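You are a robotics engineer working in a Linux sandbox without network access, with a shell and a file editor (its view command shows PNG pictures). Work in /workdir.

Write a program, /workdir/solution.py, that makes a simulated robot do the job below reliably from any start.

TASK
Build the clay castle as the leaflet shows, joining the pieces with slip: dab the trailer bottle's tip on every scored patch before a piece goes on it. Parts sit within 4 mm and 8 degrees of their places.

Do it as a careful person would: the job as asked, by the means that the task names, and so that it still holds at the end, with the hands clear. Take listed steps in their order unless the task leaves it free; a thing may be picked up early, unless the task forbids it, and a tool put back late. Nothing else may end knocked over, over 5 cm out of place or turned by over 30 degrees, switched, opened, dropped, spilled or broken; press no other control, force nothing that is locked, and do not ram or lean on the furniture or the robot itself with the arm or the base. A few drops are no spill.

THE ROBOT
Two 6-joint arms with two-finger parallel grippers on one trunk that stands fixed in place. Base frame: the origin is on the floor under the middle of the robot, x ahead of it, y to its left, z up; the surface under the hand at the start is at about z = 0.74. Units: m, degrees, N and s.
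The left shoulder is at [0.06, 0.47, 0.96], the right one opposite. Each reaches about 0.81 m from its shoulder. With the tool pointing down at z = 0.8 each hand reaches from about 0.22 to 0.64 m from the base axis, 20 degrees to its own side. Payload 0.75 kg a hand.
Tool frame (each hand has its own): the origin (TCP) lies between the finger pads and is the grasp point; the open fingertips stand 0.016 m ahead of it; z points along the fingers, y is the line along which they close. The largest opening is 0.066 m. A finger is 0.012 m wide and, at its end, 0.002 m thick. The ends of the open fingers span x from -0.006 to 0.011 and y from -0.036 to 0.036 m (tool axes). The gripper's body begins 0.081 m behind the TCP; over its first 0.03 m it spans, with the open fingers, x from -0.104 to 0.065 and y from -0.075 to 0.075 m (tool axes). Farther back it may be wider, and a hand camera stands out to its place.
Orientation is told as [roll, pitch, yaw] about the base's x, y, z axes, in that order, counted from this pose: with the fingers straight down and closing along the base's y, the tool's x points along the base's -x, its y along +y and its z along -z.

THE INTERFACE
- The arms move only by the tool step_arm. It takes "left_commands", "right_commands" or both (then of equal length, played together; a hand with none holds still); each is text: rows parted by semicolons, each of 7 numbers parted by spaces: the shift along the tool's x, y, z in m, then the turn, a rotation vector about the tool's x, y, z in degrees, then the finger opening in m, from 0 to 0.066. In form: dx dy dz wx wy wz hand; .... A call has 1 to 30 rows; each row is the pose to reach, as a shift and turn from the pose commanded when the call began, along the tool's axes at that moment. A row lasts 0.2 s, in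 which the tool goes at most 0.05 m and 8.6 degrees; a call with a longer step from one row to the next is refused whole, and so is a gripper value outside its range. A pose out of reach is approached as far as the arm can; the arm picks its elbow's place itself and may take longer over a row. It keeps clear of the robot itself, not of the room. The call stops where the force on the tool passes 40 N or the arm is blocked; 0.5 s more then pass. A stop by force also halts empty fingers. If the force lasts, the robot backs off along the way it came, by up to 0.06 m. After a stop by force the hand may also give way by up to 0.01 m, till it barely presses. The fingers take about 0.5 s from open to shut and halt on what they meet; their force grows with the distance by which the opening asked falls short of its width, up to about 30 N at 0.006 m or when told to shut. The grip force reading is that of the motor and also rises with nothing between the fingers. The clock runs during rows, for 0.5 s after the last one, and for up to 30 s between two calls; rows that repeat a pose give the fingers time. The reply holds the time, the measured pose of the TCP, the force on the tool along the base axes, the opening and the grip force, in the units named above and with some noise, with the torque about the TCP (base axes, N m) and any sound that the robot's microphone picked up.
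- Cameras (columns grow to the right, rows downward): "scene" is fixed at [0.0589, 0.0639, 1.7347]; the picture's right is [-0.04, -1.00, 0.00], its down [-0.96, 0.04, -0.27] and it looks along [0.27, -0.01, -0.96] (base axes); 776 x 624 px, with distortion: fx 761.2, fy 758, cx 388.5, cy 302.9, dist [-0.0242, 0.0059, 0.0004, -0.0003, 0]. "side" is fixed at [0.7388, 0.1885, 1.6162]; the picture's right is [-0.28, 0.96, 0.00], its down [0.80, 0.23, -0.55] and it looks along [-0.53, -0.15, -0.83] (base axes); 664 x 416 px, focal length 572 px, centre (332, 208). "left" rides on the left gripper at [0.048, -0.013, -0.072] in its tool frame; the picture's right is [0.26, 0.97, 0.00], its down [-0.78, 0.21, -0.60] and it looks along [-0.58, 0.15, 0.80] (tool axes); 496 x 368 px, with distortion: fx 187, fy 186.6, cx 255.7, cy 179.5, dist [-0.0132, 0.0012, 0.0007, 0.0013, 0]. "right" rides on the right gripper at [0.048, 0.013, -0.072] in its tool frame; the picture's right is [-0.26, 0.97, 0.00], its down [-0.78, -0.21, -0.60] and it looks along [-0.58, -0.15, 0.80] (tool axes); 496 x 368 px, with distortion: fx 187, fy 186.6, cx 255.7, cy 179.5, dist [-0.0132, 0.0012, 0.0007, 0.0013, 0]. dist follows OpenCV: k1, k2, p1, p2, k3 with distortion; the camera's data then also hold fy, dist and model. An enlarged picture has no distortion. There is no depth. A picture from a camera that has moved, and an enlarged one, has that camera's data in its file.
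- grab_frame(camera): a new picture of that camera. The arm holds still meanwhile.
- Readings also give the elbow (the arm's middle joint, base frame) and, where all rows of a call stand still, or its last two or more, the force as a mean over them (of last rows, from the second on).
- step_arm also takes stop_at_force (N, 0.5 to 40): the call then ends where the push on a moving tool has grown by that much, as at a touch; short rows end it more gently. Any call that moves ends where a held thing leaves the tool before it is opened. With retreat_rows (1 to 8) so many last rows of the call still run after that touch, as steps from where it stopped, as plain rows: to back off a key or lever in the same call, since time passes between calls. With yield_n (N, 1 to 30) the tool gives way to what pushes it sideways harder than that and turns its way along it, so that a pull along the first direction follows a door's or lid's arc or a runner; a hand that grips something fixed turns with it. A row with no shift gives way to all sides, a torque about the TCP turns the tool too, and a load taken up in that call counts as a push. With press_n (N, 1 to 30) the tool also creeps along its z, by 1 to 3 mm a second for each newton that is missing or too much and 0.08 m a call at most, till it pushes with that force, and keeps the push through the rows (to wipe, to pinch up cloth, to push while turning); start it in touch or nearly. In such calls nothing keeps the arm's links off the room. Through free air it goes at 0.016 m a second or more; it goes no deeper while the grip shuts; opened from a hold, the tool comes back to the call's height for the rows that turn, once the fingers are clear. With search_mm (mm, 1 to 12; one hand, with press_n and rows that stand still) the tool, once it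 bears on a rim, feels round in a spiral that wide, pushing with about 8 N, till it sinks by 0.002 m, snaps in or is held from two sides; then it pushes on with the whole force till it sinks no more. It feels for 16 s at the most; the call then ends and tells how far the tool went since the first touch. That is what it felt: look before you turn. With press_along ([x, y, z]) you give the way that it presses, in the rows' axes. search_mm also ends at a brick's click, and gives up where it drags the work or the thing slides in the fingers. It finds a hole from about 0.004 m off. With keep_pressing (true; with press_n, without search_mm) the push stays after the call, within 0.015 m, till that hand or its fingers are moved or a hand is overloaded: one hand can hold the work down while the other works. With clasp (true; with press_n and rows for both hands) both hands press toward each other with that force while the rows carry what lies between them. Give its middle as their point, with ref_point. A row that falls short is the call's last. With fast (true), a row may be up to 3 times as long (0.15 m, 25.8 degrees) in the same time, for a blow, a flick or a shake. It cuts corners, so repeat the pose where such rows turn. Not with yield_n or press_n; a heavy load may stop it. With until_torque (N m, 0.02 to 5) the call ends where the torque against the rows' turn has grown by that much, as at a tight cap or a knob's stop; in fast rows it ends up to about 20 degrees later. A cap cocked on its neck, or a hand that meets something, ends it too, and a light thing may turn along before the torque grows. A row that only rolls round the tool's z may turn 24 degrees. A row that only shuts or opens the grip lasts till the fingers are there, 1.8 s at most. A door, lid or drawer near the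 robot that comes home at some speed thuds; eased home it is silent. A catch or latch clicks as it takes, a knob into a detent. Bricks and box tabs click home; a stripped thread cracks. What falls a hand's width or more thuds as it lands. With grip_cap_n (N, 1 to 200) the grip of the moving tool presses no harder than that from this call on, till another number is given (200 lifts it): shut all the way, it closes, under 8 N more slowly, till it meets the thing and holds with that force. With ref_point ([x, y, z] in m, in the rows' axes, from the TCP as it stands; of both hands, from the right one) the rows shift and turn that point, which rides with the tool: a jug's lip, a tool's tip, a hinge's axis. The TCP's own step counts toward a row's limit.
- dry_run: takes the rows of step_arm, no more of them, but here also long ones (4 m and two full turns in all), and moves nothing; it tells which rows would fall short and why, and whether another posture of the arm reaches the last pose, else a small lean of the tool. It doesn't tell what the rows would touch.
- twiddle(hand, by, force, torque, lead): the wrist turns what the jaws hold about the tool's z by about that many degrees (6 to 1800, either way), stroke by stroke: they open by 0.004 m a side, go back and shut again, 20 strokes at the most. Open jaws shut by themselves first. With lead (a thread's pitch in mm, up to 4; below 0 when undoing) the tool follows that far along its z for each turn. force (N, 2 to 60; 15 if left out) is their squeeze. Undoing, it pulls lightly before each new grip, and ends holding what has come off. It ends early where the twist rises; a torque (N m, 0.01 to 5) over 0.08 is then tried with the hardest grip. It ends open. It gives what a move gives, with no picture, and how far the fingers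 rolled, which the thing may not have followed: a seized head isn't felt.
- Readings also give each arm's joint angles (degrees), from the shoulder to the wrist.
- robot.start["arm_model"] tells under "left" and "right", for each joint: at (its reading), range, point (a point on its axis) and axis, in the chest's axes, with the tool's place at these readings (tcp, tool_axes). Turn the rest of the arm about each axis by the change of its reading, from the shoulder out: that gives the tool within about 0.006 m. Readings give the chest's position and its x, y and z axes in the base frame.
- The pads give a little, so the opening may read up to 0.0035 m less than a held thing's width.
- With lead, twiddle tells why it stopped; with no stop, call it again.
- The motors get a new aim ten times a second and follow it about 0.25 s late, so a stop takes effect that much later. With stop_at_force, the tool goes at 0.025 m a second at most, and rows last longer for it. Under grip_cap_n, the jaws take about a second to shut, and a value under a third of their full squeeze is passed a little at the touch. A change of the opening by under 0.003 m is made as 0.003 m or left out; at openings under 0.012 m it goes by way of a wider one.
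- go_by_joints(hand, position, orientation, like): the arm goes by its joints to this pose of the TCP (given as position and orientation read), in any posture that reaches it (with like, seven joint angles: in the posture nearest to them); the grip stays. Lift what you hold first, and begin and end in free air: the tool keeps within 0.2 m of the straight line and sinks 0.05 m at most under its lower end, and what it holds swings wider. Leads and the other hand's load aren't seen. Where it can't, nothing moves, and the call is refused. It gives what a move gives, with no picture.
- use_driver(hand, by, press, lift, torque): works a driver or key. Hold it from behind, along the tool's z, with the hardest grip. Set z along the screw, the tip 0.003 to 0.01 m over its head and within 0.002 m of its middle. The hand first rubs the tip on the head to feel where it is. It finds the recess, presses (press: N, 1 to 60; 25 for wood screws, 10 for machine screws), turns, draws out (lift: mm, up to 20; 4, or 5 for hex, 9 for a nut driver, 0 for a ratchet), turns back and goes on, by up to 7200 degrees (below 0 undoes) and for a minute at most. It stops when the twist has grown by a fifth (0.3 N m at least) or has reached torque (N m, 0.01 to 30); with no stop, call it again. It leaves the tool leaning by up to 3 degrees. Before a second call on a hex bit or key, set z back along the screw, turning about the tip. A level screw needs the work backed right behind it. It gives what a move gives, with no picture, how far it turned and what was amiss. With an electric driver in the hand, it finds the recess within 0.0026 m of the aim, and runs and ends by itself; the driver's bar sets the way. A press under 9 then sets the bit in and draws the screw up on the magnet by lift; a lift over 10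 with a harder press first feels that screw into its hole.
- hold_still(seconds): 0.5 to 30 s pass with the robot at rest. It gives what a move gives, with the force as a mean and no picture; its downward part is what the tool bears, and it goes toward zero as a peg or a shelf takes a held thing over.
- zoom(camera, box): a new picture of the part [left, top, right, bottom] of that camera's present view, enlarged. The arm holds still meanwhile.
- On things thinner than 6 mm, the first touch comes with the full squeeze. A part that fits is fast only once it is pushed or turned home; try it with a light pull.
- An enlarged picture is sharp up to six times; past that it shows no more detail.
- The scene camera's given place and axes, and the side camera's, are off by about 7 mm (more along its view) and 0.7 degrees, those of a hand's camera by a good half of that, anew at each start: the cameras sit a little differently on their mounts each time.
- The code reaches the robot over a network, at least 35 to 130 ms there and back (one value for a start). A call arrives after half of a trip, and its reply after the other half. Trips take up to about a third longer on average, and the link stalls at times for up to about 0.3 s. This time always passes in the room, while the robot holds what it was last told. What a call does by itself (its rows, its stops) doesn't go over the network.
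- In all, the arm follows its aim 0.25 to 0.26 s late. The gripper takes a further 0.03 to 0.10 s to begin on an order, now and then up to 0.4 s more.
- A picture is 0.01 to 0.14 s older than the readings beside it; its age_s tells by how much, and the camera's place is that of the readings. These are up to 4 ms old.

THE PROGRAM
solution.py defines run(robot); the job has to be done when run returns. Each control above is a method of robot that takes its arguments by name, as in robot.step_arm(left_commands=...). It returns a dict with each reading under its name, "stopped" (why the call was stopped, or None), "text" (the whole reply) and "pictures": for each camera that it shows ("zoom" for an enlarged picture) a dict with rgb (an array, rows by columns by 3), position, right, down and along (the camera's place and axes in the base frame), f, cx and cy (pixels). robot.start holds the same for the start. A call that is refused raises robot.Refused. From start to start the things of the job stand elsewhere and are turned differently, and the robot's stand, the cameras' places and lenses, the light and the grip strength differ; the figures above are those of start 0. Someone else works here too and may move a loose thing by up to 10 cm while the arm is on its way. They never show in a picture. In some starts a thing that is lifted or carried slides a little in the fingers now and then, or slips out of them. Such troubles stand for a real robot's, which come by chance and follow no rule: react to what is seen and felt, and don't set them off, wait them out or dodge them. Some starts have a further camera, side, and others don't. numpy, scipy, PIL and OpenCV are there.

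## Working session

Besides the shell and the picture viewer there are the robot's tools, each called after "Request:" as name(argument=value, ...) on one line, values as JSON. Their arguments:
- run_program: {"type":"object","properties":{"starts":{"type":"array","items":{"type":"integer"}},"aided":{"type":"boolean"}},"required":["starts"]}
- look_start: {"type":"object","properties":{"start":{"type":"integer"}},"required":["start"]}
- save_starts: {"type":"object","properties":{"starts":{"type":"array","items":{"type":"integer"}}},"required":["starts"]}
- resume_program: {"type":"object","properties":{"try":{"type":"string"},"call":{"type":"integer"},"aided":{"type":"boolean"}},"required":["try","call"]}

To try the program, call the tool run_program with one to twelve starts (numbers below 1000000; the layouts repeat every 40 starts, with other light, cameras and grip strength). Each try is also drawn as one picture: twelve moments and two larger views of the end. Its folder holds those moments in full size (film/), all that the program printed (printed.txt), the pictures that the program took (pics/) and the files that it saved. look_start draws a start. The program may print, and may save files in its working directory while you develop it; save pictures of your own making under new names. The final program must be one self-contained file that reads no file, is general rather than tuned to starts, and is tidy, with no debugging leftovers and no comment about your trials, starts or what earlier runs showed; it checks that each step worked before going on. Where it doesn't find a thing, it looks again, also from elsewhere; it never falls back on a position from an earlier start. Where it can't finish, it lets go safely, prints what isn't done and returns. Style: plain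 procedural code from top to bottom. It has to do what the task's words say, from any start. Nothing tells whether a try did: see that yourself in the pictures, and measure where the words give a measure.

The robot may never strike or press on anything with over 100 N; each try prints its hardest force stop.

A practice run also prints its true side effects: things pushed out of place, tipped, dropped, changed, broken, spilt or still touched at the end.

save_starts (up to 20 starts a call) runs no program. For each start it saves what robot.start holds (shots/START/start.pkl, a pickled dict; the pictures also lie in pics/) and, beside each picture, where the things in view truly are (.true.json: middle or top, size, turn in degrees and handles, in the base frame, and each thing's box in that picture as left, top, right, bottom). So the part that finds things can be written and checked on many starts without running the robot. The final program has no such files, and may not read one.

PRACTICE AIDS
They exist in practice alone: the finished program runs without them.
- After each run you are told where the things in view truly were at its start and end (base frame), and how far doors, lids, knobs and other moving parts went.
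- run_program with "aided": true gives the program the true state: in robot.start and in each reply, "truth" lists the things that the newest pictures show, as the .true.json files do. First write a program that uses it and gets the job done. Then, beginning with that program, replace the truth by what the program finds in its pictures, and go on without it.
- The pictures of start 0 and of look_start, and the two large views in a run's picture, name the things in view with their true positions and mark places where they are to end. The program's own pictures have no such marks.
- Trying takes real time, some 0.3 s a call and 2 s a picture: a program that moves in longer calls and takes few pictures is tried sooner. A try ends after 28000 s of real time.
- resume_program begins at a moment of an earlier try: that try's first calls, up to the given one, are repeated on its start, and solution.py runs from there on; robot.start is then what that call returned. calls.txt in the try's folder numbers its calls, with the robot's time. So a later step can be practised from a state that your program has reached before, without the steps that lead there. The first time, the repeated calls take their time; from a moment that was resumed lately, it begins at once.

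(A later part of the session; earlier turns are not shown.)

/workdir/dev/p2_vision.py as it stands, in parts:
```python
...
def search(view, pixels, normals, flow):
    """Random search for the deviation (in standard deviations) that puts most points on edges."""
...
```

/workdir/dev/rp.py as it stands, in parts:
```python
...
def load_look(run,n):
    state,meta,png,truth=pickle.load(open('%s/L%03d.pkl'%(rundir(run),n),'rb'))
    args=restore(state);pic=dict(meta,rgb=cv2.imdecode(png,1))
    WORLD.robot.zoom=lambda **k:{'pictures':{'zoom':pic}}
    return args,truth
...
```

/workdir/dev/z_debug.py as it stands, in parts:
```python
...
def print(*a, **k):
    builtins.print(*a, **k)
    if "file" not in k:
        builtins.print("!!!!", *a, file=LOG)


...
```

```bash
cd /workdir/dev; export OMP_NUM_THREADS=1; python3 dabpics.py 47_3018:0,4,5,7,8,9,6,10 47_3039:3,7 2>&1 | tail -3; sed -n 130,200p ../runs/047_start3039/log.txt | cut -c1-200
```

```text
!!!! short wall first age [272] last age [272]
[  426 c174 p59] pick bottle right tilt 20 at [ 392.2 -294.3  760. ] cost 0.1
[  438 c176 p59]     settle miss [ 0.6 -0.  2.3][-0.1 -0.2 -0.3] F [1.2, -0.3, 1.8]
[  438 c177 p60] L52 r q0.94 0.1s tool[-0.3 0.4 -0.2][-0. -0.1 -0. ] bottle(188,0.96,0.90)[-0.5 0.3 0.1][-0.2 0.2 0. ]
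[  440 c178 p60]     settle miss [-0.2 -0. -0.3][-0.  0.3 0.2] F [1.3, 0.3, 3.1]
[  442 c179 p60]     fingers 0.0 -> 37.1
[  444 c180 p60] dab_patch [37. -8. 10.] grip 20 in view True
[  455 c183 p61] L53 r q0.89/0.78 0.2s tool[-0.6 -0.2 -0.6][-0. -0.1 0. ] floor(323,0.80,0.72)[ 0.2 -0.7 -0. ][-0.1 -0. -0.1] held(268)[-0.2 -0.2 0.3][-0. -0.1 -0.2] true-mine [ 8.4  0.5 -2.3]
[  457 c184 p61]     settle miss [-1.6 -0.7 -0.3][-0.1 0. -0.3] F [2.2, 0.0, 1.9]
[  457 c185 p62] L54 r q0.86/0.92 0.2s tool[ 0.2 -0.3 -0.2][ 0.1 0. -0. ] held(272)[-0. 0. 0.][ 0. 0. -0.] true-mine [ 7.6  0.1 -1.3]
[  460 c186 p62]     settle touch miss [ 1.6 -0.1 0.5][-0.1 0.  0.3] F [1.3, -0.8, 2.6]
[  462 c187 p62]     settle touch miss [ 1.4 -0.4 0.7][-0.2 0.  0.1] F [2.3, 0.9, 3.6]
[  465 c188 p62]     settle touch miss [0.3 1.8 0.5][-0.1 -0.4 0.4] F [1.4, 2.3, 5.6]
[  468 c191 p63] L55 r q0.90/0.98 0.2s tool[-0.2 0.1 0.1][ 0. -0. 0.] held(292)[ 0.5 -0.1 -0.2][0.1 0.2 0.1] true-mine [ 8.2  0.6 -2.2]
[  468 c191 p63]   is_bare -> BARE 0.0s
[  471 c192 p63]     settle miss [ 1. -0.1 -1.2][-0.1 0.1 0.2] F [1.4, -0.3, 1.7]
[  471 c193 p64] L56 r q0.88/0.96 0.2s tool[-0.1 -0.1 0.1][ 0. -0. -0.1] held(303)[0.1 0. 0. ][0.3 0. 1. ] true-mine [ 8.5  0.4 -1.8]
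[  473 c194 p64]     settle touch miss [-0.1 -0.7 1.7][-0.1 -0. -0.2] F [-4.1, -5.3, 3.1]
[  476 c197 p65] L57 r q0.93/0.97 0.2s tool[ 0. -0.1 -0.2][0. 0.1 0. ] held(294)[ 0.2 -0. -0.1][-0.4 0.1 -1.1] true-mine [ 8.3  0.2 -1.6]
[  476 c197 p65]   is_bare -> BARE 0.0s
[  476 c197 p65] put_down bottle on stand
[  486 c199 p65]     settle miss [ 1.1 0.8 -1.5][0. 0.3 0.1] F [-1.5, -0.8, -1.0]
[  486 c200 p66] L58 r q0.90/0.84 0.1s tool[0.1 0.7 0.4][-0.1 -0.1 0. ] stand(78,0.86,0.77)[-0.9 -0.8 0. ][0. 0. 0.] held(270)[ 0.2 0.4 -0. ][-0.1 0.1 0.3] true-mine [-1.   0.9  1.4]
[  489 c201 p66]     settle touch miss [ 0.5 -0.3 2.2][-0.2 -0.2 0.1] F [-0.9, -0.6, 2.7]
[  489 c201 p66]   touch_down -> -0.3 0.0s
[  491 c203 p66]     fingers 62.4 -> 62.0
!!!! redab short wall at age [282]
[  493 c204 p66] pick short wall right tilt 30 at [269.6 173.1 748. ] cost 1.3
[  499 c205 p66]     settle miss [-1.5 -2.  2.2][-0.2 0. -0.1] F [-0.1, -2.1, 1.6]
[  499 c206 p67] L59 r q0.75 0.1s tool[ 0.5 0.4 -0. ][-0.1 -0.1 0. ] short wall(186,0.77,0.49)[ 0.2 0.5 -0. ][ 0. 0. -0.]
[  502 c207 p67]     settle miss [-0.1 0.7 1.4][0.2 0. 0.3] F [-0.3, -1.1, 1.8]
[  503 c208 p67]     fingers 0.0 -> 9.4
[  504 c209 p67] join short wall
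[  509 c211 p68] L60 r q0.76/0.87 0.1s tool[ 0.1 -0.2 -0.1][ 0. -0.1 -0. ] floor(208,0.89,0.81)[-0.  0.7 -0. ][ 0.  0. -0.1] held(190)[-0.8 -1.8 6.2][ 2.3 -4.7 2.3] true-mine [-2.2  1.8  6.3]
[  511 c212 p68]     settle miss [-0.8 1.9 -1. ][0. 0.2 0.4] F [-0.3, -1.0, 2.3]
[  511 c213 p69] L61 r q0.85/1.00 0.1s tool[-0.2 0.1 0.1][-0. -0. -0.] held(208)[-0.  0.1 0.2][ 0. -0.6 0.1] true-mine [-1.1  1.7  6.6]
[  515 c214 p69]     settle miss [ 1.4 -0.4 1.5][ 0.2 -0.1 -0.3] F [0.9, 1.0, 3.1]
[  515 c215 p70] L62 r q0.82/0.92 0.1s tool[-0. -0. -0.1][ 0. -0. -0.1] held(95)[-0.1 -0.2 0.8][ 0.1 -0.1 -0. ] true-mine [-1.4  1.4  6.8]
[  517 c216 p70]     settle touch miss [-0.5 1.8 0.2][ 0.3 0.1 -0. ] F [0.3, 0.4, 0.8]
[  520 c217 p70]     settle touch miss [-0.7 0.8 0.5][ 0.1 -0.1 0. ] F [1.6, 0.2, 1.3]
[  522 c218 p70]     settle touch miss [1.5 0.8 1.7][ 0.2 -0. -0.1] F [0.6, -0.3, 3.5]
[  522 c218 p70]   touch_down -> -5.3 0.0s
[  522 c219 p71] L63 r q0.58/0.96 0.2s tool[-0.1 0.  0.2][-0. -0. 0.] held(75)[-0.8 -0.6 4. ][ 0.6 -3.4 0.2] true-mine [-1.7  2.3 10. ]
[  524 c220 p71]     settle touch miss [-0.1 1.2 0.6][ 0.1 -0.2 0.1] F [1.0, 0.3, 1.8]
[  527 c221 p71]     settle touch miss [0.7 0.8 0.5][ 0. -0. -0.1] F [1.7, 0.6, 1.6]
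[  529 c222 p71]     settle touch miss [-0.4 0.8 -0. ][ 0.1 -0.1 0.2] F [0.6, 0.7, 2.3]
[  531 c223 p71]     settle touch miss [0.4 0.4 1.9][ 0.4 -0.2 0.1] F [0.1, 0.9, 4.2]
[  531 c223 p71]   touch_down -> -7.6 0.0s
[  531 c224 p72] L64 r q0.73/0.92 0.1s tool[ 0.2 -0.1 -0.1][-0.  0.1 0. ] held(76)[-2.4 -0.3 0.1][ 0.4 -3.  0.5] true-mine [-1.9  1.9  9.6]
[  534 c225 p72]     settle touch miss [1.1 0.2 0.6][ 0.3 -0.2 -0.2] F [1.7, 0.9, 2.0]
[  536 c226 p72]     settle touch miss [-0.1 -0.3 -0.2][ 0.2 -0.3 -0.3] F [1.1, 1.0, 2.0]
[  538 c227 p72]     settle touch miss [0.4 0.4 0.1][ 0. -0.4 0.1] F [1.2, -0.2, 3.6]
[  540 c228 p72]     settle touch miss [-0.3 0.6 2.7][ 0.1 -0.3 -0.1] F [-0.9, -3.5, 5.1]
[  540 c228 p72]   touch_down -> -6.8 0.0s
[  540 c229 p73] L65 r q0.60/0.95 0.1s tool[-0.  0.3 0.2][ 0. -0. 0.] held(80)[2.7 0.5 0. ][-0.6 2.9 -0.9] true-mine [-1.   1.9 11. ]
[  543 c230 p73]     settle touch miss [-0.3 0.2 0.3][-0.2 0.1 -0.1] F [0.1, -1.0, 1.9]
[  545 c231 p73]     settle touch miss [-1.3 0.3 -2.3][ 0.1 -0.1 0.3] F [1.3, 1.1, -0.2]
[  547 c232 p73]     settle touch miss [-1.1 1.  0.9][ 0.2 -0.1 0. ] F [0.8, 0.9, 1.9]
[  549 c233 p73]     settle touch miss [-1.1 1.7 1.7][ 0.4 -0.2 0. ] F [-1.7, -1.9, 4.9]
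[  549 c233 p73]   touch_down -> -7.8 0.0s
[  549 c234 p74] L66 r q0.62/0.94 0.1s tool[-0. -0.2 -0.2][-0. 0. -0.] held(76)[-2.1 -0.3 -0.5][ 0.4 -3.4 0.3] true-mine [-1.7  1.6  9.4]
[  552 c235 p74]     settle touch miss [-1.5 1.5 -0.4][ 0.2 -0.1 0.1] F [0.2, 0.4, 2.1]
[  554 c236 p74]     settle touch miss [-1.7 0.8 -1.5][-0.2 0. -0.1] F [-1.3, -1.6, 2.8]
[  556 c237 p74]     settle touch miss [-1.8 2.6 0.6][ 0.1 -0.2 0.5] F [1.5, 2.0, 5.4]
[  559 c238 p74]     settle touch miss [-1.8 3.6 3.1][ 0. -0.3 0. ] F [-0.5, -1.4, 6.1]
[  559 c238 p74]   touch_down -> -6.4 0.0s
[  559 c239 p75] L67 r q0.66/0.96 0.1s tool[0. 0.1 0.1][ 0. -0.1 0. ] held(80)[ 1.6 -0. -0.4][-0.  3.8 0.6] true-mine [-2.1  1.7 10.1]
[  561 c240 p75]     settle touch miss [-0.7 0.2 0.6][ 0.1 -0.2 0.1] F [1.7, -0.2, 2.3]
[  563 c241 p75]     settle touch miss [-1.4 0.5 -1.3][ 0.1 0.1 -0. ] F [0.0, -0.1, 0.8]
[  566 c242 p75]     settle touch miss [-1.2 1.1 0.2][ 0.2 -0.2 0.1] F [0.3, 0.4, 3.3]
[  568 c243 p75]     settle touch miss [-1.3 1.8 2.2][-0. -0.2 0.3] F [-2.2, -1.7, 6.0]
```

View /tmp/a.png

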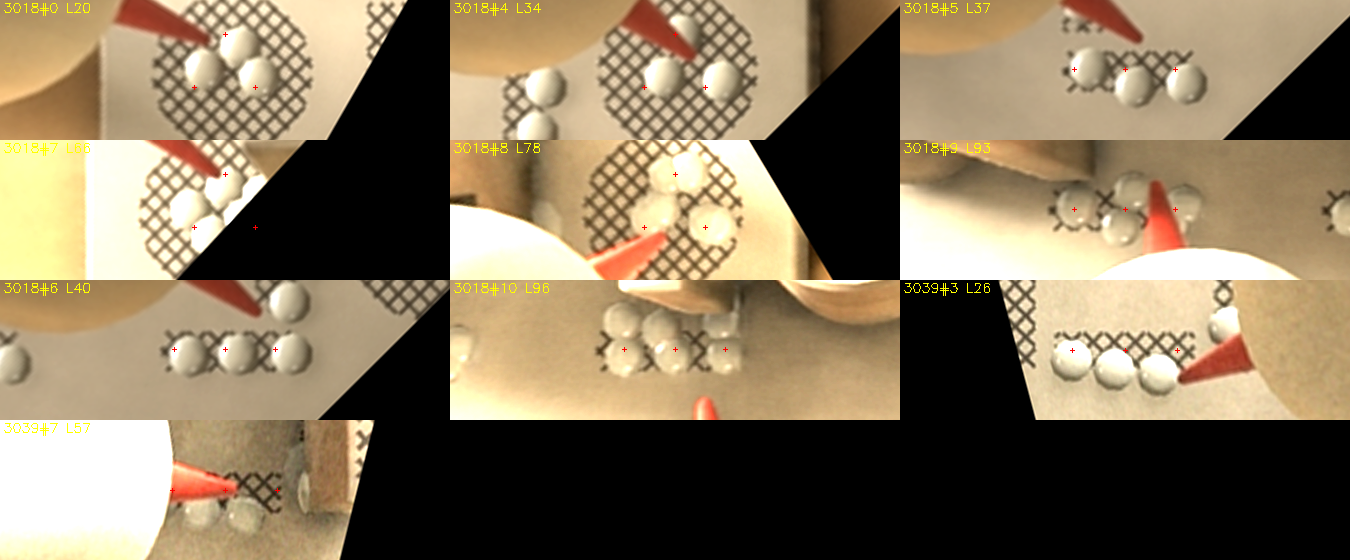

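```bash
cd /workdir/dev; export OMP_NUM_THREADS=1; cat heldtry.py; cat ov.py; python3 ov.py 2 1.3 47_3039:60 47_3039:61 45_2049:61 45_2049:64; cat rp.py
```

```text
exec(open('/workdir/dev/rp.py').read())
_fit=fit
def fit(view,things,freedoms,**k):
    r=_fit(view,things,freedoms,**k)
    if things==[arm.held] or len(things)==1 and things[0] is arm.held:
        t=things[0];d,a=miss_of(inverse(tool_at(arm))@t.T,G)
        print('(m%.2f f%.2f n%d %.0fmm %.0fd)'%(t.match,t.firm,t.seen,d/MM,a/DEG),end=' ')
    return r
for a in sys.argv[1:]:
    run,n=a.split(':');r,s=run.split('_')
    (arm,focus,points,least,*_),truth=load_look('%03d_start%s'%(int(r),s),int(n));G=arm.grip
    print(a,arm.held.kind,end=' ');view=hand_view(arm,points,least)
    try: fit_held(arm,view)
    except Trouble as e: print(e,end='')
    print('=> %.0fmm %.0fd'%tuple(np.array(miss_of(arm.grip,G))/[MM,DEG]))
import sys,cv2,numpy as np,glob
sys.path.insert(0,'/workdir')
from mont import mont
# ov.py cols scale run:n run:n ...
ims=[]
for a in sys.argv[3:]:
    run,n=a.split(':');r,s=run.split('_');f=glob.glob('/workdir/runs/%03d_start%s/[LP]%03d.jpg'%(int(r),s,int(n)))[0]
    im=(255*(cv2.imread(f)/255.)**.7).astype(np.uint8);cv2.putText(im,a,(5,20),0,.6,(0,255,255),2);ims.append(im)
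mont(ims,'/tmp/a.png',int(sys.argv[1]),float(sys.argv[2]))
exec(open('/workdir/dev/dbg.py').read())
import io
class Rob:
    class Refused(Exception): pass
class U(pickle.Unpickler):
    def persistent_load(s,p):
        return {'robot':lambda:Rob(),'shape':lambda:SHAPES[p[1]],'fixed':lambda:{'platform':PLATFORM,'table':TABLE}[p[1]],'rgb':lambda:None}[p[0]]()
FLOOR0=SHAPES['floor']
def restore(state):
    SHAPES['floor']=FLOOR0
    w,extra=U(io.BytesIO(state)).load();vars(WORLD).clear();vars(WORLD).update(w);SHAPES['floor']=WORLD.floor.shape;return extra
def rundir(run): return glob.glob('/workdir/runs/%s*'%run)[0] if not os.path.isdir('/workdir/runs/'+run) else '/workdir/runs/'+run
def load_look(run,n):
    state,meta,png,truth=pickle.load(open('%s/L%03d.pkl'%(rundir(run),n),'rb'))
    args=restore(state);pic=dict(meta,rgb=cv2.imdecode(png,1))
    WORLD.robot.zoom=lambda **k:{'pictures':{'zoom':pic}}
    return args,truth
def load_plan(run,n):
    state,cam,jpg=pickle.load(open('%s/P%03d.pkl'%(rundir(run),n),'rb'))
    args=restore(state);return make_view(cv2.imdecode(jpg,1),*cam),args[0]
def tw(A,B):
    t=twist_between(A,B);return '%s%s'%((t[:3]/MM).round(1),(t[3:]/DEG).round(1))
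def cached_plan(s):
    jpg,cam,B,L,lay=pickle.load(open('/workdir/plans/%d.pkl'%s,'rb'))
    return make_view(cv2.imdecode(jpg,1),*cam),body('board',B),body('leaflet',L),lay
```

View /tmp/a.png

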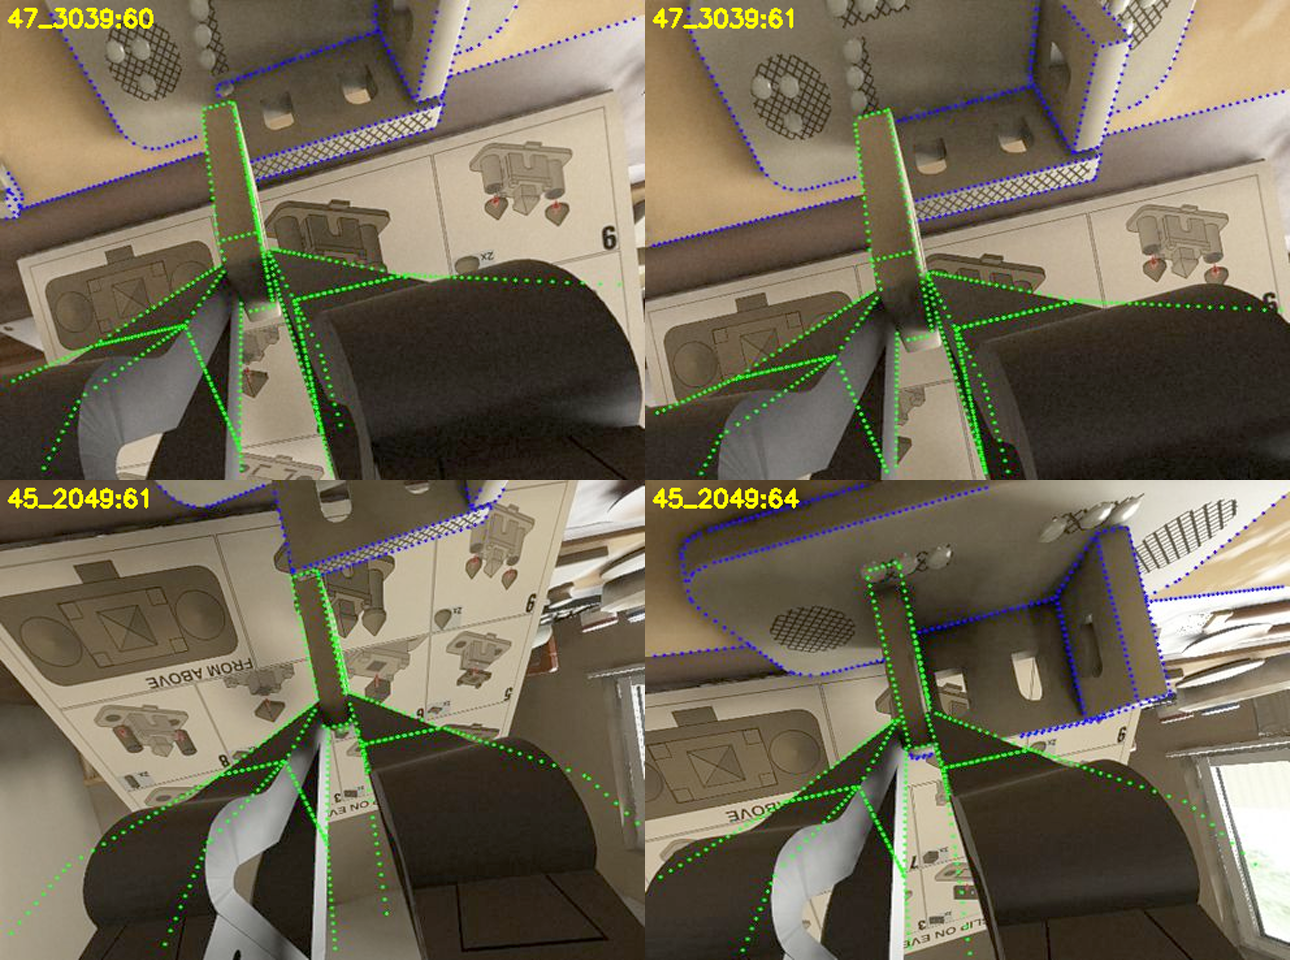

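```bash
cd /workdir/dev; cat p2_vision.py
```

```text
# ---------------------------------------------------------------- pictures

def make_view(rgb, T, f, cx, cy):
    """An undistorted picture with its camera (T: right, down, along, place) and what rides with that camera."""
    return Record(rgb=rgb, T=T, f=f, centre=np.array([cx, cy]), size=np.array(rgb.shape[1::-1]),
                  channels=None, maps={}, riders=[])


def view_of(picture):
    rgb = picture["rgb"]
    f, cx, cy = picture["f"], picture["cx"], picture["cy"]
    if picture.get("dist") is not None:
        lens = np.array([[f, 0, cx], [0, picture.get("fy", f), cy], [0, 0, 1]])
        ideal = np.array([[f, 0, cx], [0, f, cy], [0, 0, 1]])
        grid = cv2.initUndistortRectifyMap(lens, np.asarray(picture["dist"], float), None, ideal,
                                           rgb.shape[1::-1], cv2.CV_32FC1)
        rgb = cv2.remap(rgb, *grid, cv2.INTER_CUBIC, borderMode=cv2.BORDER_REPLICATE)
    axes = Rotation.from_matrix(np.c_[picture["right"], picture["down"], picture["along"]]).as_matrix()
    return make_view(rgb, pose(axes, picture["position"]), f, cx - 0.5, cy - 0.5)


def project(view, points):
    local = (np.asarray(points) - view.T[:3, 3]) @ view.T[:3, :3]
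    return view.f * local[..., :2] / np.maximum(local[..., 2:], 1e-3) + view.centre


def onto_level(view, pixels, z):
    """Where the rays through these pixels meet the level z."""
    flat = (np.asarray(pixels, float) - view.centre) / view.f
    rays = np.concatenate([flat, np.ones_like(flat[..., :1])], -1) @ view.T[:3, :3].T
    return view.T[:3, 3] + rays * ((z - view.T[2, 3]) / rays[..., 2:])


def cropped(view, point, radius, pixel):
    """The part of a view within radius of a point, resampled to pixels of that size there."""
    depth = (point - view.T[:3, 3]) @ view.T[:3, 2]
    scale = depth / pixel / view.f
    half = int(radius / pixel)
    offset = half - scale * project(view, point)
    reach = int(half / scale) + 4
    x0, y0 = np.clip(project(view, point).astype(int) - reach, 0, view.size - 1)
    part = view.rgb[y0:y0 + 2 * reach, x0:x0 + 2 * reach]
    if scale < 0.8:
        part = cv2.GaussianBlur(part, (0, 0), 0.35 / scale)
    warp = np.c_[np.eye(2) * scale, offset + scale * np.array([x0, y0])]
    rgb = cv2.warpAffine(part, warp, (2 * half, 2 * half), borderMode=cv2.BORDER_REPLICATE)
    return make_view(rgb, view.T, view.f * scale, *(view.centre * scale + offset))


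def channels(view):
    """Brightness (thin dark score lines closed over) and two colour ratios, all logarithmic."""
    if view.channels is None:
        light = np.log(view.rgb.astype(np.float32) + 10)
        red, green, blue = light.transpose(2, 0, 1)
        bright = cv2.morphologyEx((red + green + blue) / 3, cv2.MORPH_CLOSE, np.ones((3, 3), np.uint8))
        view.channels = np.dstack([cv2.GaussianBlur(bright, (0, 0), 0.6),
                                   cv2.GaussianBlur(3.0 * (green - red), (0, 0), 0.9),
                                   cv2.GaussianBlur(1.5 * (blue - green), (0, 0), 0.9)])
    return view.channels


def clay_tint(colours, clay):
    """How well colours agree with that of the clay, lit or in the warm shade of the board (0 to 1)."""
    hue, blue = np.moveaxis((colours - clay)[..., 1:], -1, 0)
    return np.clip((0.2 - np.abs(hue - blue)) / 0.1, 0, 1) * np.clip((0.2 - blue) / 0.08, 0, 1)


def edge_maps(view, blur):
    """For eight directions of the normal, how surely an edge passes near each pixel (0 to 1)."""
    if 0 not in view.maps:
        gx = cv2.Sobel(channels(view), -1, 1, 0, scale=1 / 8)
        gy = cv2.Sobel(channels(view), -1, 0, 1, scale=1 / 8)
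        a, b, total = (cv2.GaussianBlur(m.sum(2), (0, 0), 0.8) for m in (gx * gx - gy * gy, 2 * gx * gy,
                                                                       gx * gx + gy * gy))
        noise = 0.03 ** 2 + cv2.GaussianBlur(total, (0, 0), 3.0)
        view.maps[0] = [np.maximum(a * np.float32(np.cos(t)) + b * np.float32(np.sin(t)) - 0.5 * total, 0)
                        * 2 / (total + 0.6 * noise) for t in np.arange(8) * np.pi / 4]
    if blur not in view.maps:
        disc = cv2.getStructuringElement(cv2.MORPH_ELLIPSE, (2 * int(blur / 2) + 1,) * 2)
        maps = np.array([cv2.GaussianBlur(cv2.dilate(m, disc), (0, 0), blur / 2) for m in view.maps[0]])
        maps[:, [0, -1]] = maps[:, :, [0, -1]] = 0.1
        view.maps[blur] = maps
    return view.maps[blur]


def look_up(maps, layer, x, y):
    height, width = maps.shape[1:]
    x = np.clip(x + 0.5, 0, width - 1).astype(np.int32)
    y = np.clip(y + 0.5, 0, height - 1).astype(np.int32)
    return maps.ravel()[(layer * height + y) * width + x]


# ---------------------------------------------------------------- fitting solids to pictures

def hidden(eye, points, things, margin=-0.3 * MM):
    """Which points lie behind or in these things, grown by the margin."""
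    result = np.zeros(len(points), bool)
    for thing in things:
        back = inverse(thing.T)
        start, local = apply(back, eye), apply(back, points)
        rays = local - start
        lengths = (rays * rays).sum(1)
        for part in thing.shape.parts:
            along = np.clip(rays @ (part.middle - start) / lengths, 0, 1)
            miss = start + along[:, None] * rays - part.middle
            near = np.flatnonzero((miss * miss).sum(1) < (part.radius + abs(margin)) ** 2)
            if len(near):
                at_eye = part.planes[:, :3] @ start + part.planes[:, 3] - margin
                slope = rays[near] @ part.planes[:, :3].T + 1e-12
                cut = -at_eye / slope
                enter = np.where(slope < 0, cut, 0).max(1)
                leave = np.where(slope > 0, cut, 1).min(1)
                result[near[np.maximum(enter, 0) < np.minimum(leave, 1)]] = True
    return result


def edge_points(view, thing, step, others=(), screens=(), plain=False):
    """Points about step pixels apart on the thing's visible edges, with the edges' normals in the picture.

    plain leaves out the openings and takes nothing as hidden but what faces away."""
    shape, eye = thing.shape, view.T[:3, 3]
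    facing = shape.faces @ np.r_[apply(inverse(thing.T), eye), 1] > 0
    drawn = (facing[:, 0] != facing[:, 1]) | (facing[:, 0] & shape.sharp)
    ends = apply(thing.T, shape.ends[drawn & ~(shape.pierced & (plain or not thing.known))])
    depth = np.maximum((ends.mean(1) - eye) @ view.T[:3, 2], 0.04)
    sight = ends.mean(1) - eye
    across = np.cross(ends[:, 1] - ends[:, 0], sight / np.linalg.norm(sight, axis=1)[:, None])
    run = np.r_[0, np.cumsum(np.minimum(np.linalg.norm(across, axis=1) * view.f / depth, 2000))]
    marks = np.arange(step / 2, run[-1], step)
    edge = np.searchsorted(run, marks) - 1
    tangents = ends[edge, 1] - ends[edge, 0]
    points = ends[edge, 0] + tangents * ((marks - run[edge]) / np.diff(run)[edge])[:, None]
    pixels = project(view, points)
    keep = ((pixels > 4) & (pixels < view.size - 5)).all(1) & ((points - eye) @ view.T[:3, 2] > 0.02)
    if not plain:
        keep[keep] = ~hidden(eye, points[keep], [thing] + [t for t in others if t is not thing])
        keep[keep] = ~hidden(eye, points[keep], screens, 1.2 * MM)
    points, pixels = points[keep], pixels[keep]
    way = project(view, points + 1e-3 * tangents[keep]) - pixels
    normals = way[:, ::-1] * [1, -1] / np.maximum(np.linalg.norm(way, axis=1), 1e-12)[:, None]
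    return points, pixels, normals


def direction_layer(normals):
    return np.round(np.arctan2(normals[:, 1], normals[:, 0]) * 8 / np.pi).astype(np.int32) % 8


def pixel_flow(view, points, pivot):
    """How the points' pixels move with a twist about the pivot (n x 2 x 6)."""
    local = (points - view.T[:3, 3]) @ view.T[:3, :3]
    rows = view.T[:3, :2].T - (local[:, :2] / local[:, 2:])[:, :, None] * view.T[:3, 2]
    rows *= (view.f / local[:, 2])[:, None, None]
    return np.concatenate([rows, np.cross((points - pivot)[:, None], rows)], 2)


def search(view, pixels, normals, flow):
    """Random search for the deviation (in standard deviations) that puts most points on edges."""
    flow = flow.astype(np.float32)
    layer = direction_layer(normals)
    gains, axes = np.linalg.eigh(np.einsum("nik,nil->kl", flow, flow) / len(flow))
    gains = np.sqrt(np.maximum(gains, 1e-9))
    cells = np.prod(np.maximum(gains / 1.2, 1))
    trials = RNG.standard_normal((int(np.clip(60 * cells, 300, 5000)), flow.shape[2])) * 1.3
    trials[0] = 0
    for blur, jitter in ((4, 3.0), (4, 1.5), (2, 0.9), (2, 0.5), (1, 0)):
        if blur > 2 and gains.max() < 1.5:
            continue
        z = trials.astype(np.float32)
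        score = look_up(edge_maps(view, blur), layer, pixels[:, 0] + z @ flow[:, 0].T,
                        pixels[:, 1] + z @ flow[:, 1].T).mean(1) - 0.004 * (z * z).sum(1)
        best = trials[np.argsort(-score)[:25]]
        steps = RNG.standard_normal((400, len(gains))) * np.minimum(jitter / gains, 0.6) @ axes.T
        trials = np.vstack([best, np.repeat(best, 16, 0) + steps])
    return best[0]


def nearest_edges(view, pixels, normals, reach):
    """For each point the offset along its normal to the likeliest edge, and how clear that edge is."""
    offsets = np.arange(-reach - 1.5, reach + 1.6, 0.5, dtype=np.float32)
    line = (pixels[:, None] + offsets[:, None] * normals[:, None]).astype(np.float32)
    side = (normals[:, None, ::-1] * [1.3, -1.3]).astype(np.float32)
    profile = sum(cv2.remap(channels(view), line + k * side, None, cv2.INTER_LINEAR,
                            borderMode=cv2.BORDER_REPLICATE) for k in (-1, 0, 1)) / 3
    slope = np.linalg.norm(profile[:, 2:] - profile[:, :-2], axis=2)
    left, mid, right = slope[:, :-2], slope[:, 1:-1], slope[:, 2:]
    clear = mid ** 2 / (mid ** 2 + 0.035 ** 2) * ((mid >= left) & (mid > right))
    liking = clear * np.sqrt(mid / (slope.max(1, keepdims=True) + 1e-6))
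    pick = np.arange(len(pixels)), (liking * np.exp(-0.5 * (offsets[2:-2] / (0.7 * reach)) ** 2)).argmax(1)
    bend = np.minimum(left[pick] - 2 * mid[pick] + right[pick], -1e-6)
    return offsets[2:-2][pick[1]] + np.clip(0.25 * (left[pick] - right[pick]) / bend, -0.3, 0.3), clear[pick]


def firmness(view, points, normals, on_edge):
    """The share of edge points that lie on an edge, among those that fix the worst fixed level direction."""
    pull = np.einsum("ni,nik->nk", normals, pixel_flow(view, points, view.T[:3, 3])[:, :, :2])
    pull *= ((points - view.T[:3, 3]) @ view.T[:3, 2] / view.f)[:, None]
    return eigvalsh(pull.T @ (pull * on_edge[:, None]), pull.T @ pull + 5 * np.eye(2))[0]


def freedom(things, factor, pivot=None):
    """Things that may be off together by a twist with this spread; things=None stands for the camera."""
    return Record(things=things, factor=factor, z=np.zeros(factor.shape[1]),
                  pivot=middle_of(things[0]) if pivot is None else pivot, covariance=None)


def fit(view, things, freedoms, screens=(), others=(), step=4.0, wide=True):
    """Move the camera and things within their freedoms till the things' edges lie on the picture's.

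    screens and others only hide. Each thing gets seen (number of visible edge points) and
    match (the share of them that lie on an edge); each freedom gets its remaining covariance."""
    solids = list(things) + list(others)
    screens = list(screens) + without(view.riders, *things)
    movers = [[view] + view.riders if f.things is None else f.things for f in freedoms]
    origins = [[t.T for t in group] for group in movers]
    spans = np.cumsum([0] + [len(f.z) for f in freedoms])

    def place():
        for f, group, origin in zip(freedoms, movers, origins):
            for thing, T in zip(group, origin):
                thing.T = twisted(T, f.factor @ f.z, f.pivot)

    def gather(chosen):
        found = [edge_points(view, t, step, solids, screens) for t in chosen]
        owner = np.concatenate([np.full(len(p[0]), i) for i, p in enumerate(found)])
        return owner, *(np.vstack(a) for a in zip(*found))

    def flow_of(f, chosen, owner, points):
        moved = [f.things is None or among(t, f.things) for t in chosen]
        sign = -1.0 if f.things is None else 1.0
        return sign * np.array(moved)[owner, None, None] * (pixel_flow(view, points, f.pivot) @ f.factor)

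    for f in freedoms if wide else ():
        chosen = things if f.things is None else f.things
        owner, points, pixels, normals = gather(chosen)
        if len(points) >= 12:
            some = RNG.permutation(len(points))[:300]
            f.z = search(view, pixels[some], normals[some], flow_of(f, chosen, owner[some], points[some]))
            place()
    information = np.eye(spans[-1])
    for reach in (3.0, 2.5, 2.0, 1.5):
        owner, points, pixels, normals = gather(things)
        counts = np.bincount(owner, minlength=len(things))
        on_edge = np.zeros(len(points))
        if len(points) < 8:
            break
        offset, clear = nearest_edges(view, pixels, normals, reach)
        J = np.einsum("ni,nik->nk", normals, np.concatenate([flow_of(f, things, owner, points) for f in freedoms], 2))
        z, change = np.concatenate([f.z for f in freedoms]), np.zeros(spans[-1])
        trust = clear / 0.7 ** 2 / np.sqrt(1 + counts[owner] / 30)
        for _ in range(4):
            weight = trust / (1 + ((offset - J @ change) / (0.4 * reach)) ** 2) ** 2
            information = np.eye(len(z)) + J.T @ (J * weight[:, None])
            change = np.linalg.solve(information, J.T @ (weight * offset) - z)
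        for f, a, b in zip(freedoms, spans, spans[1:]):
            f.z = (z + change)[a:b]
        place()
        on_edge = (np.abs(offset - J @ change) < 1.0) * np.minimum(clear / 0.6, 1)
    covariance = np.linalg.inv(information)
    for f, a, b in zip(freedoms, spans, spans[1:]):
        f.covariance = f.factor @ covariance[a:b, a:b] @ f.factor.T
    for i, thing in enumerate(things):
        own = owner == i
        thing.seen, thing.match = counts[i], on_edge[own].sum() / max(counts[i], 1)
        thing.firm = firmness(view, points[own], normals[own], on_edge[own])
    return on_edge.mean() if len(on_edge) else 0.0
```

```bash
cd /workdir/runs; for d in $(ls | cut -c1-3 | sort -u); do n=$(cat ${d}_*/log.txt 2>/dev/null | grep -c "held.*true-mine"); p=$(ls ${d}_*/L*.pkl 2>/dev/null | wc -l); [ "$n" != 0 ] && echo -n "$d:$n/$p "; done; echo; du -sh /workdir/runs; df -h /workdir | tail -1
python3 - <<'E'
import glob,re,numpy as np
for f in sorted(glob.glob('/workdir/runs/0[2-4]*/log.txt')):
    kind=None
    for l in open(f):
        m=re.search(r'\] pick (.*?) (left|right) tilt (\d+)',l)
        if m: kind,tilt=m[1],m[3]
        m=re.search(r'(L\d+) . q([\d.]+).*held\((\d+)\)\[([^\]]*)\]\[([^\]]*)\] true-mine \[([^\]]*)\]',l)
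        if m and kind and 'wall' in kind:
            t=np.array(m[4].split(),float);r=np.array(m[5].split(),float);e=np.array(m[6].split(),float)
            if np.linalg.norm(t)>2.8 or abs(r).max()>3.5: print(f.split('/')[3][1:].replace('start',''),m[1],kind[:5],tilt,'q',m[2],'n',m[3],t,r,'err',e)
E
```

```text
030:358/606 031:455/740 032:269/561 033:1046/1726 034:11/11 035:21/21 036:803/1730 040:838/1569 041:950/1695 047:115/185 
11G	/workdir/runs
/dev/vda        252G   13G   69G  16% /
30_42 L54 short 0 q 0.67 n 153 [-0.3 -0.4  2.8] [-0.1  1.  -0.8] err [1.9 0.1 2.3]
30_42 L59 short 0 q 0.64 n 173 [ 2.3  0.  -1.6] [0.7 1.5 0.9] err [-1.7  0.2 -0. ]
30_54 L46 short 20 q 0.83 n 199 [0.6 0.  3.7] [-0.1 -1.8 -0.3] err [ 1.  -0.3 -0.9]
31_45 L33 windo 30 q 0.75 n 351 [ 0.8 -0.3 -3. ] [0.3 0.  0.1] err [-0.1  2.6 -2.4]
31_45 L39 short 0 q 0.62 n 218 [ 5.8  0.2 -2.6] [0.4 5.3 0.4] err [ 3.7 -0.1 -1.6]
31_61 L39 short 29 q 0.63 n 99 [ 3.3 -1.3  0.1] [ 1.3  1.7 -0.2] err [-0.9 -0.3  0.6]
31_61 L40 short 29 q 0.61 n 95 [-3.5  1.3  0.2] [-1.2 -1.8  0.2] err [0.6 0.5 3.4]
32_40 L60 gate  0 q 0.74 n 230 [-1.1 -0.1  4.9] [ 0.6 -1.4  0.2] err [-0.2  1.   1.8]
32_45 L39 short 0 q 0.67 n 143 [ 3.3  0.1 -2.5] [0.4 2.6 0.2] err [ 1.2 -0.8 -0.4]
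32_45 L45 short 0 q 0.70 n 159 [-1.3 -0.1  3.2] [-0.7 -0.  -1.2] err [1.6 1.2 2.1]
32_47 L35 windo 30 q 0.67 n 200 [-3.6  2.4 -1.5] [-2.9 -8.5  0.3] err [1.  1.4 0.5]
33_52 L48 short 10 q 0.61 n 102 [ 0.6  2.3 -2.6] [-3.2 -2.2 -1.2] err [-0.4  0.6  0. ]
33_56 L17 short 1 q 0.79 n 154 [ 6.7 -1.1 -4.4] [ 2.2  5.4 -0.4] err [-2.2 -1.2  2.9]
33_57 L44 short 10 q 0.52 n 91 [-4.   0.2 -0.7] [-0.2 -6.  -0.8] err [ 2.2 -0.1  1.7]
33_57 L50 short 0 q 0.72 n 144 [-0.9 -0.3  2.8] [-0.4  1.4 -1.4] err [1.6 0.6 2.7]
33_57 L52 short 0 q 0.63 n 145 [ 3.6  0.  -0.4] [-0.1  4.5 -0. ] err [-1.5  0.9 -0.5]
33_62 L21 short 0 q 0.85 n 125 [ 0.2 -0.   5.7] [ 0.2 -0.1  0.1] err [3.5 2.5 1.4]
33_62 L66 gate  20 q 0.77 n 274 [1.3 0.2 2.9] [ 0.  -0.6  0.1] err [ 0.9  1.3 -0.2]
36_65 L90 short 20 q 0.69 n 176 [0.4 0.4 4.7] [-1.1 -0.9 -0.7] err [-0.6  0.   1.3]
36_65 L92 short 20 q 0.40 n 143 [-2.2 -0.2  2.3] [ 0.2 -0.7 -0.2] err [-3.2  0.1  3.1]
36_68 L14 short 41 q 0.92 n 170 [-2.7  0.1  0.8] [-0.2 -1.4 -0.3] err [-1.   0.4 -0. ]
36_68 L45 short 10 q 0.65 n 110 [-1.9 -0.  -3.1] [-0.6 -5.  -1.1] err [ 1.1  0.4 -1. ]
36_68 L59 gate  20 q 0.71 n 261 [-2.6 -0.4  6.2] [-0.  -3.9 -0. ] err [ 0.5  0.  -0.9]
36_71 L36 windo 30 q 0.90 n 291 [ 7.8 -0.4 10.4] [ 0.1  0.4 -0.1] err [-0.3 -0.9 -1.1]
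36_71 L44 windo 40 q 0.56 n 446 [-5.2 -0.   2.1] [-0.6  0.6 -1.1] err [ 1.5  0.6 -2.1]
36_71 L45 windo 40 q 0.63 n 429 [-2.3  0.6  3.3] [-1.4 -0.7 -1.8] err [0.2 0.1 1. ]
36_75 L16 short 7 q 0.89 n 294 [ 0.9 -0.3  1.1] [ 1.2  3.7 -0.4] err [ 1.  -0.7  0.6]
36_75 L72 short 10 q 0.68 n 100 [-3.6  0.1 -1.8] [-0.4 -5.3  1. ] err [2.2 0.1 2. ]
36_84 L60 short 30 q 0.58 n 144 [ 0.6 -0.7  3.7] [ 0.8 -1.9 -0.1] err [-0.7  0.2  1.1]
36_85 L44 short 0 q 0.73 n 144 [ 1.2  0.  -5.2] [ 1.3 -1.2  0.9] err [-0.1  1.1 -2.7]
36_99 L20 windo 30 q 0.60 n 273 [ 8.3 -0.5 10.9] [ 0.4  0.5 -0.1] err [ 0.6 -0.2 -2.3]
40_100 L52 short 30 q 0.56 n 188 [-2.4 -1.7 -0.4] [ 2.7 -3.1  3.4] err [ 4.3 -2.1  0.2]
40_100 L53 short 30 q 0.74 n 182 [ 4.   0.5 -0.6] [-0.3  4.4  1.5] err [ 2.5 -1.1  2.5]
40_100 L57 short 30 q 0.55 n 166 [-4.3 -2.   1.8] [ 2.1 -4.3  2.6] err [ 4.3 -0.7 -0.1]
40_100 L67 short 30 q 0.67 n 196 [ 6.   0.2 10. ] [-1.   1.7 -0.8] err [-1.2  0.9  0.7]
40_100 L69 short 30 q 0.54 n 158 [-3.4 -0.6  3.7] [ 0.3 -2.9 -0.7] err [-5.1  1.4  3. ]
40_105 L46 short 10 q 0.54 n 92 [-9.3 -2.1  0.7] [ 2.3 -9.  -0.9] err [-5.3 -0.3  1.3]
40_105 L47 short 10 q 0.63 n 104 [5.1 1.7 0.8] [-2.   5.2 -0.2] err [-2.3  0.2  2.7]
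40_105 L48 short 10 q 0.54 n 91 [-4.3 -0.9  0.9] [ 0.6 -3.7 -0.7] err [-5.6  0.3  2.9]
40_105 L49 short 10 q 0.63 n 112 [6.7 0.6 0.2] [-0.6  6.9  0.9] err [-2.   0.9  4.5]
40_105 L50 short 10 q 0.54 n 78 [-12.5   0.6  -2.4] [ -0.5 -14.4   0.1] err [-7.  -0.6  0.2]
40_105 L52 short 10 q 0.81 n 150 [13.8 -0.7  3.8] [ 0.8 15.   0.8] err [-0.8  1.   4. ]
40_105 L80 short 19 q 0.41 n 91 [-22.4   1.5  -3.5] [ -1.3 -22.3   1.2] err [-8.7 -1.6 -8.7]
40_108 L50 short 10 q 0.67 n 105 [-3.2  0.3 -1.6] [-0.8 -4.8 -0.9] err [ 1.6 -0.6 -0.3]
40_108 L51 short 10 q 0.54 n 108 [ 3.  -0.4  0.1] [0.5 3.4 1. ] err [ 0.1 -0.7 -0.7]
40_111 L55 short 10 q 0.64 n 152 [ 6.9  1.2 -2.1] [-2.2  7.1 -1.5] err [ 1.2 -0.4  2.7]
40_111 L58 short 10 q 0.71 n 129 [-3.4 -0.  -0.3] [ 0.1 -4.6 -0.1] err [ 2.9 -0.1  2.9]
40_111 L63 short 10 q 0.68 n 168 [ 2.6  1.5 -1. ] [-1.8  2.2 -0.2] err [-1.9  0.8 -0.7]
40_139 L29 windo 30 q 0.72 n 295 [ 2.6 -0.   2.4] [-0.3  0.3  0.3] err [2.6 2.  0.3]
40_139 L70 short 39 q 0.81 n 208 [ 2.2 -1.  -4.1] [-1.8  2.2 -2.1] err [-3.1  1.7  3.5]
40_72 L61 short 40 q 0.50 n 201 [13.6 -0.7 -7. ] [-1.4  2.4 -1.3] err [-1.7 13.1  2.5]
40_72 L63 short 40 q 0.51 n 182 [-3.4  1.5  1.8] [ 0.4 -1.2  1.4] err [1.3 8.  0.6]
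40_88 L40 windo 30 q 0.72 n 284 [-0.2  0.1 -5.7] [ 1.4 -1.6 -0.7] err [ 0.7  3.6 -3.3]
41_112 L99 short 40 q 0.71 n 187 [-0.5  0.2 -4.8] [ 1.  -3.3  0.5] err [ 0.3  4.9 -4.9]
41_112 L101 short 40 q 0.67 n 263 [ 0.9 -0.4  4.9] [-1.   4.  -0.7] err [ 0.1 -0.8  1.2]
41_112 L104 short 40 q 0.86 n 176 [-0.9  0.6 -3.1] [ 0.7 -4.7  0.6] err [ 0.1  4.3 -3.8]
41_112 L106 short 40 q 0.68 n 274 [ 1.  -0.2  2.7] [-1.1  3.8 -0.6] err [-0.2 -1.4  0.6]
41_112 L125 short 40 q 0.76 n 188 [-0.5  0.2 -3.9] [ 0.8 -3.2  0.6] err [ 0.6  4.8 -3.5]
41_41 L59 short 0 q 0.70 n 146 [ 0.2  1.1 -2.9] [-0.6 -3.2  0.1] err [-1.6  0.9 -1.6]
41_73 L34 windo 10 q 0.78 n 262 [ 0.9 -0.4  4.5] [0.2 0.2 0. ] err [1.  0.5 1.3]
41_73 L57 short 10 q 0.73 n 106 [ 3.7 -0.1  0.2] [ 0.1  3.1 -0.3] err [ 0.5  0.3 -1.2]
41_74 L55 short 30 q 0.70 n 186 [ 0.4 -0.3 -2.8] [-0.1  1.2 -0.7] err [ 0.9  0.9 -1.6]
41_74 L56 short 30 q 0.70 n 176 [-0.3  0.4  3.2] [ 0.2 -0.2  0.5] err [-1.3  1.   1.4]
41_74 L58 short 30 q 0.65 n 155 [ 2.4 -0.6 -2.8] [ 0.1  1.2 -0.9] err [ 3.7  1.4 -1.9]
47_3039 L60 short 30 q 0.76 n 190 [-0.8 -1.8  6.2] [ 2.3 -4.7  2.3] err [-2.2  1.8  6.3]
47_3039 L63 short 30 q 0.58 n 75 [-0.8 -0.6  4. ] [ 0.6 -3.4  0.2] err [-1.7  2.3 10. ]
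47_3039 L67 short 30 q 0.66 n 80 [ 1.6 -0.  -0.4] [-0.   3.8  0.6] err [-2.1  1.7 10.1]
```

```bash
cd /workdir/dev; export OMP_NUM_THREADS=1; cat dbg.py | head -20; cat > /tmp/t.py <<'E'
exec(open('/workdir/dev/rp.py').read())
(arm,focus,points,least,*_),truth=load_look('047_start3039',63)
for t in truth:
    if 'short' in t['name']: print(t)
(arm,focus,points,least,*_),truth=load_look('036_start71',36)
print(sorted(vars(arm)))
E
python3 /tmp/t.py; grep -n "def spread" -A12 p1_shapes.py p2_vision.py p3_survey.py | cut -d- -f3- | head -30; grep -n "PADS =" *.py
```

```text
import sys,os,glob,pickle,json,time
sys.path.insert(0,'/workdir');sys.path.insert(0,'/workdir/dev')
for _f in sorted(glob.glob('/workdir/dev/p[0-9a]_*.py')): exec(compile(open(_f).read(),_f,'exec'))
from mont import mont
from data import load
np.set_printoptions(precision=3,suppress=True,linewidth=200)
NAMES={'castle floor':'floor','gate wall':'gate wall','window wall':'window wall','short wall':'short wall','round tower':'tower','cone roof':'cone','battlement roof':'roof','square turret':'turret','pyramid spire':'spire','slip trailer bottle':'bottle','trailer stand':'stand','clay pieces board':'board'}
def truth_bodies(ts,all=False):
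    out={}
    for t in ts:
        if t['name'] in NAMES and (all or t['tilt']<3):
            k=NAMES[t['name']];R=rot_z(t['yaw']*DEG);b=body(k,pose(R,np.array(t['centre'])-R@SHAPES[k].middle));b.tilt=t['tilt'];b.c=np.array(t['centre'])
            if t['tilt']<3: b.T[2,3]=t['foot_top_z'][0]
            out[(k,tuple(np.round(t['centre'],2)))]=b
    return list(out.values())
def draw(view,things,k=2,screens=(),step=3,box=None,gamma=0.8,color=(0,0,255)):
    im=cv2.resize((255*(view.rgb[...,::-1]/255.)**gamma).astype(np.uint8),None,fx=k,fy=k,interpolation=cv2.INTER_CUBIC)
    for t in things:
        for u in edge_points(view,t,step,things,screens)[1]:
            cv2.circle(im,tuple(np.round(((u+.5)*k-.5)*4).astype(int)),3,color,-1,cv2.LINE_AA,2)
{'name': 'short wall', 'centre': [0.425, -0.054, 0.787], 'size': [0.032, 0.01, 0.055], 'yaw': 3.0, 'tilt': 5, 'foot_top_z': [0.758, 0.816]}
{'name': 'short wall', 'centre': [0.424, 0.017, 0.786], 'size': [0.032, 0.01, 0.055], 'yaw': -1.0, 'tilt': 1, 'foot_top_z': [0.759, 0.814]}
['adrift', 'asked', 'clay', 'command', 'doubt', 'error', 'fingers_found', 'first_grip', 'grip', 'held', 'lag', 'last_look', 'last_settled', 'lens', 'looks', 'mount', 'name', 'opening', 'parked', 'q', 'side', 'way', 'width']
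p1_shapes.py:93:def spread(shift_mm, turn_deg, axes=np.eye(3)):
    """Standard deviations of a twist along and about the given axes, as a 6 x 6 factor."""
    A = np.zeros((6, 6))
    A[:3, :3] = axes * (np.asarray(shift_mm) * MM)
    A[3:, 3:] = axes * (np.asarray(turn_deg) * DEG)
    return A


def tilt_of(T):
    return np.arccos(np.clip(T[2, 2], -1, 1))


# ---------------------------------------------------------------- solids (sizes in mm, origin under the middle)
p9_route.py:19:PADS = np.array([2.65, 0, 11]) * MM
```

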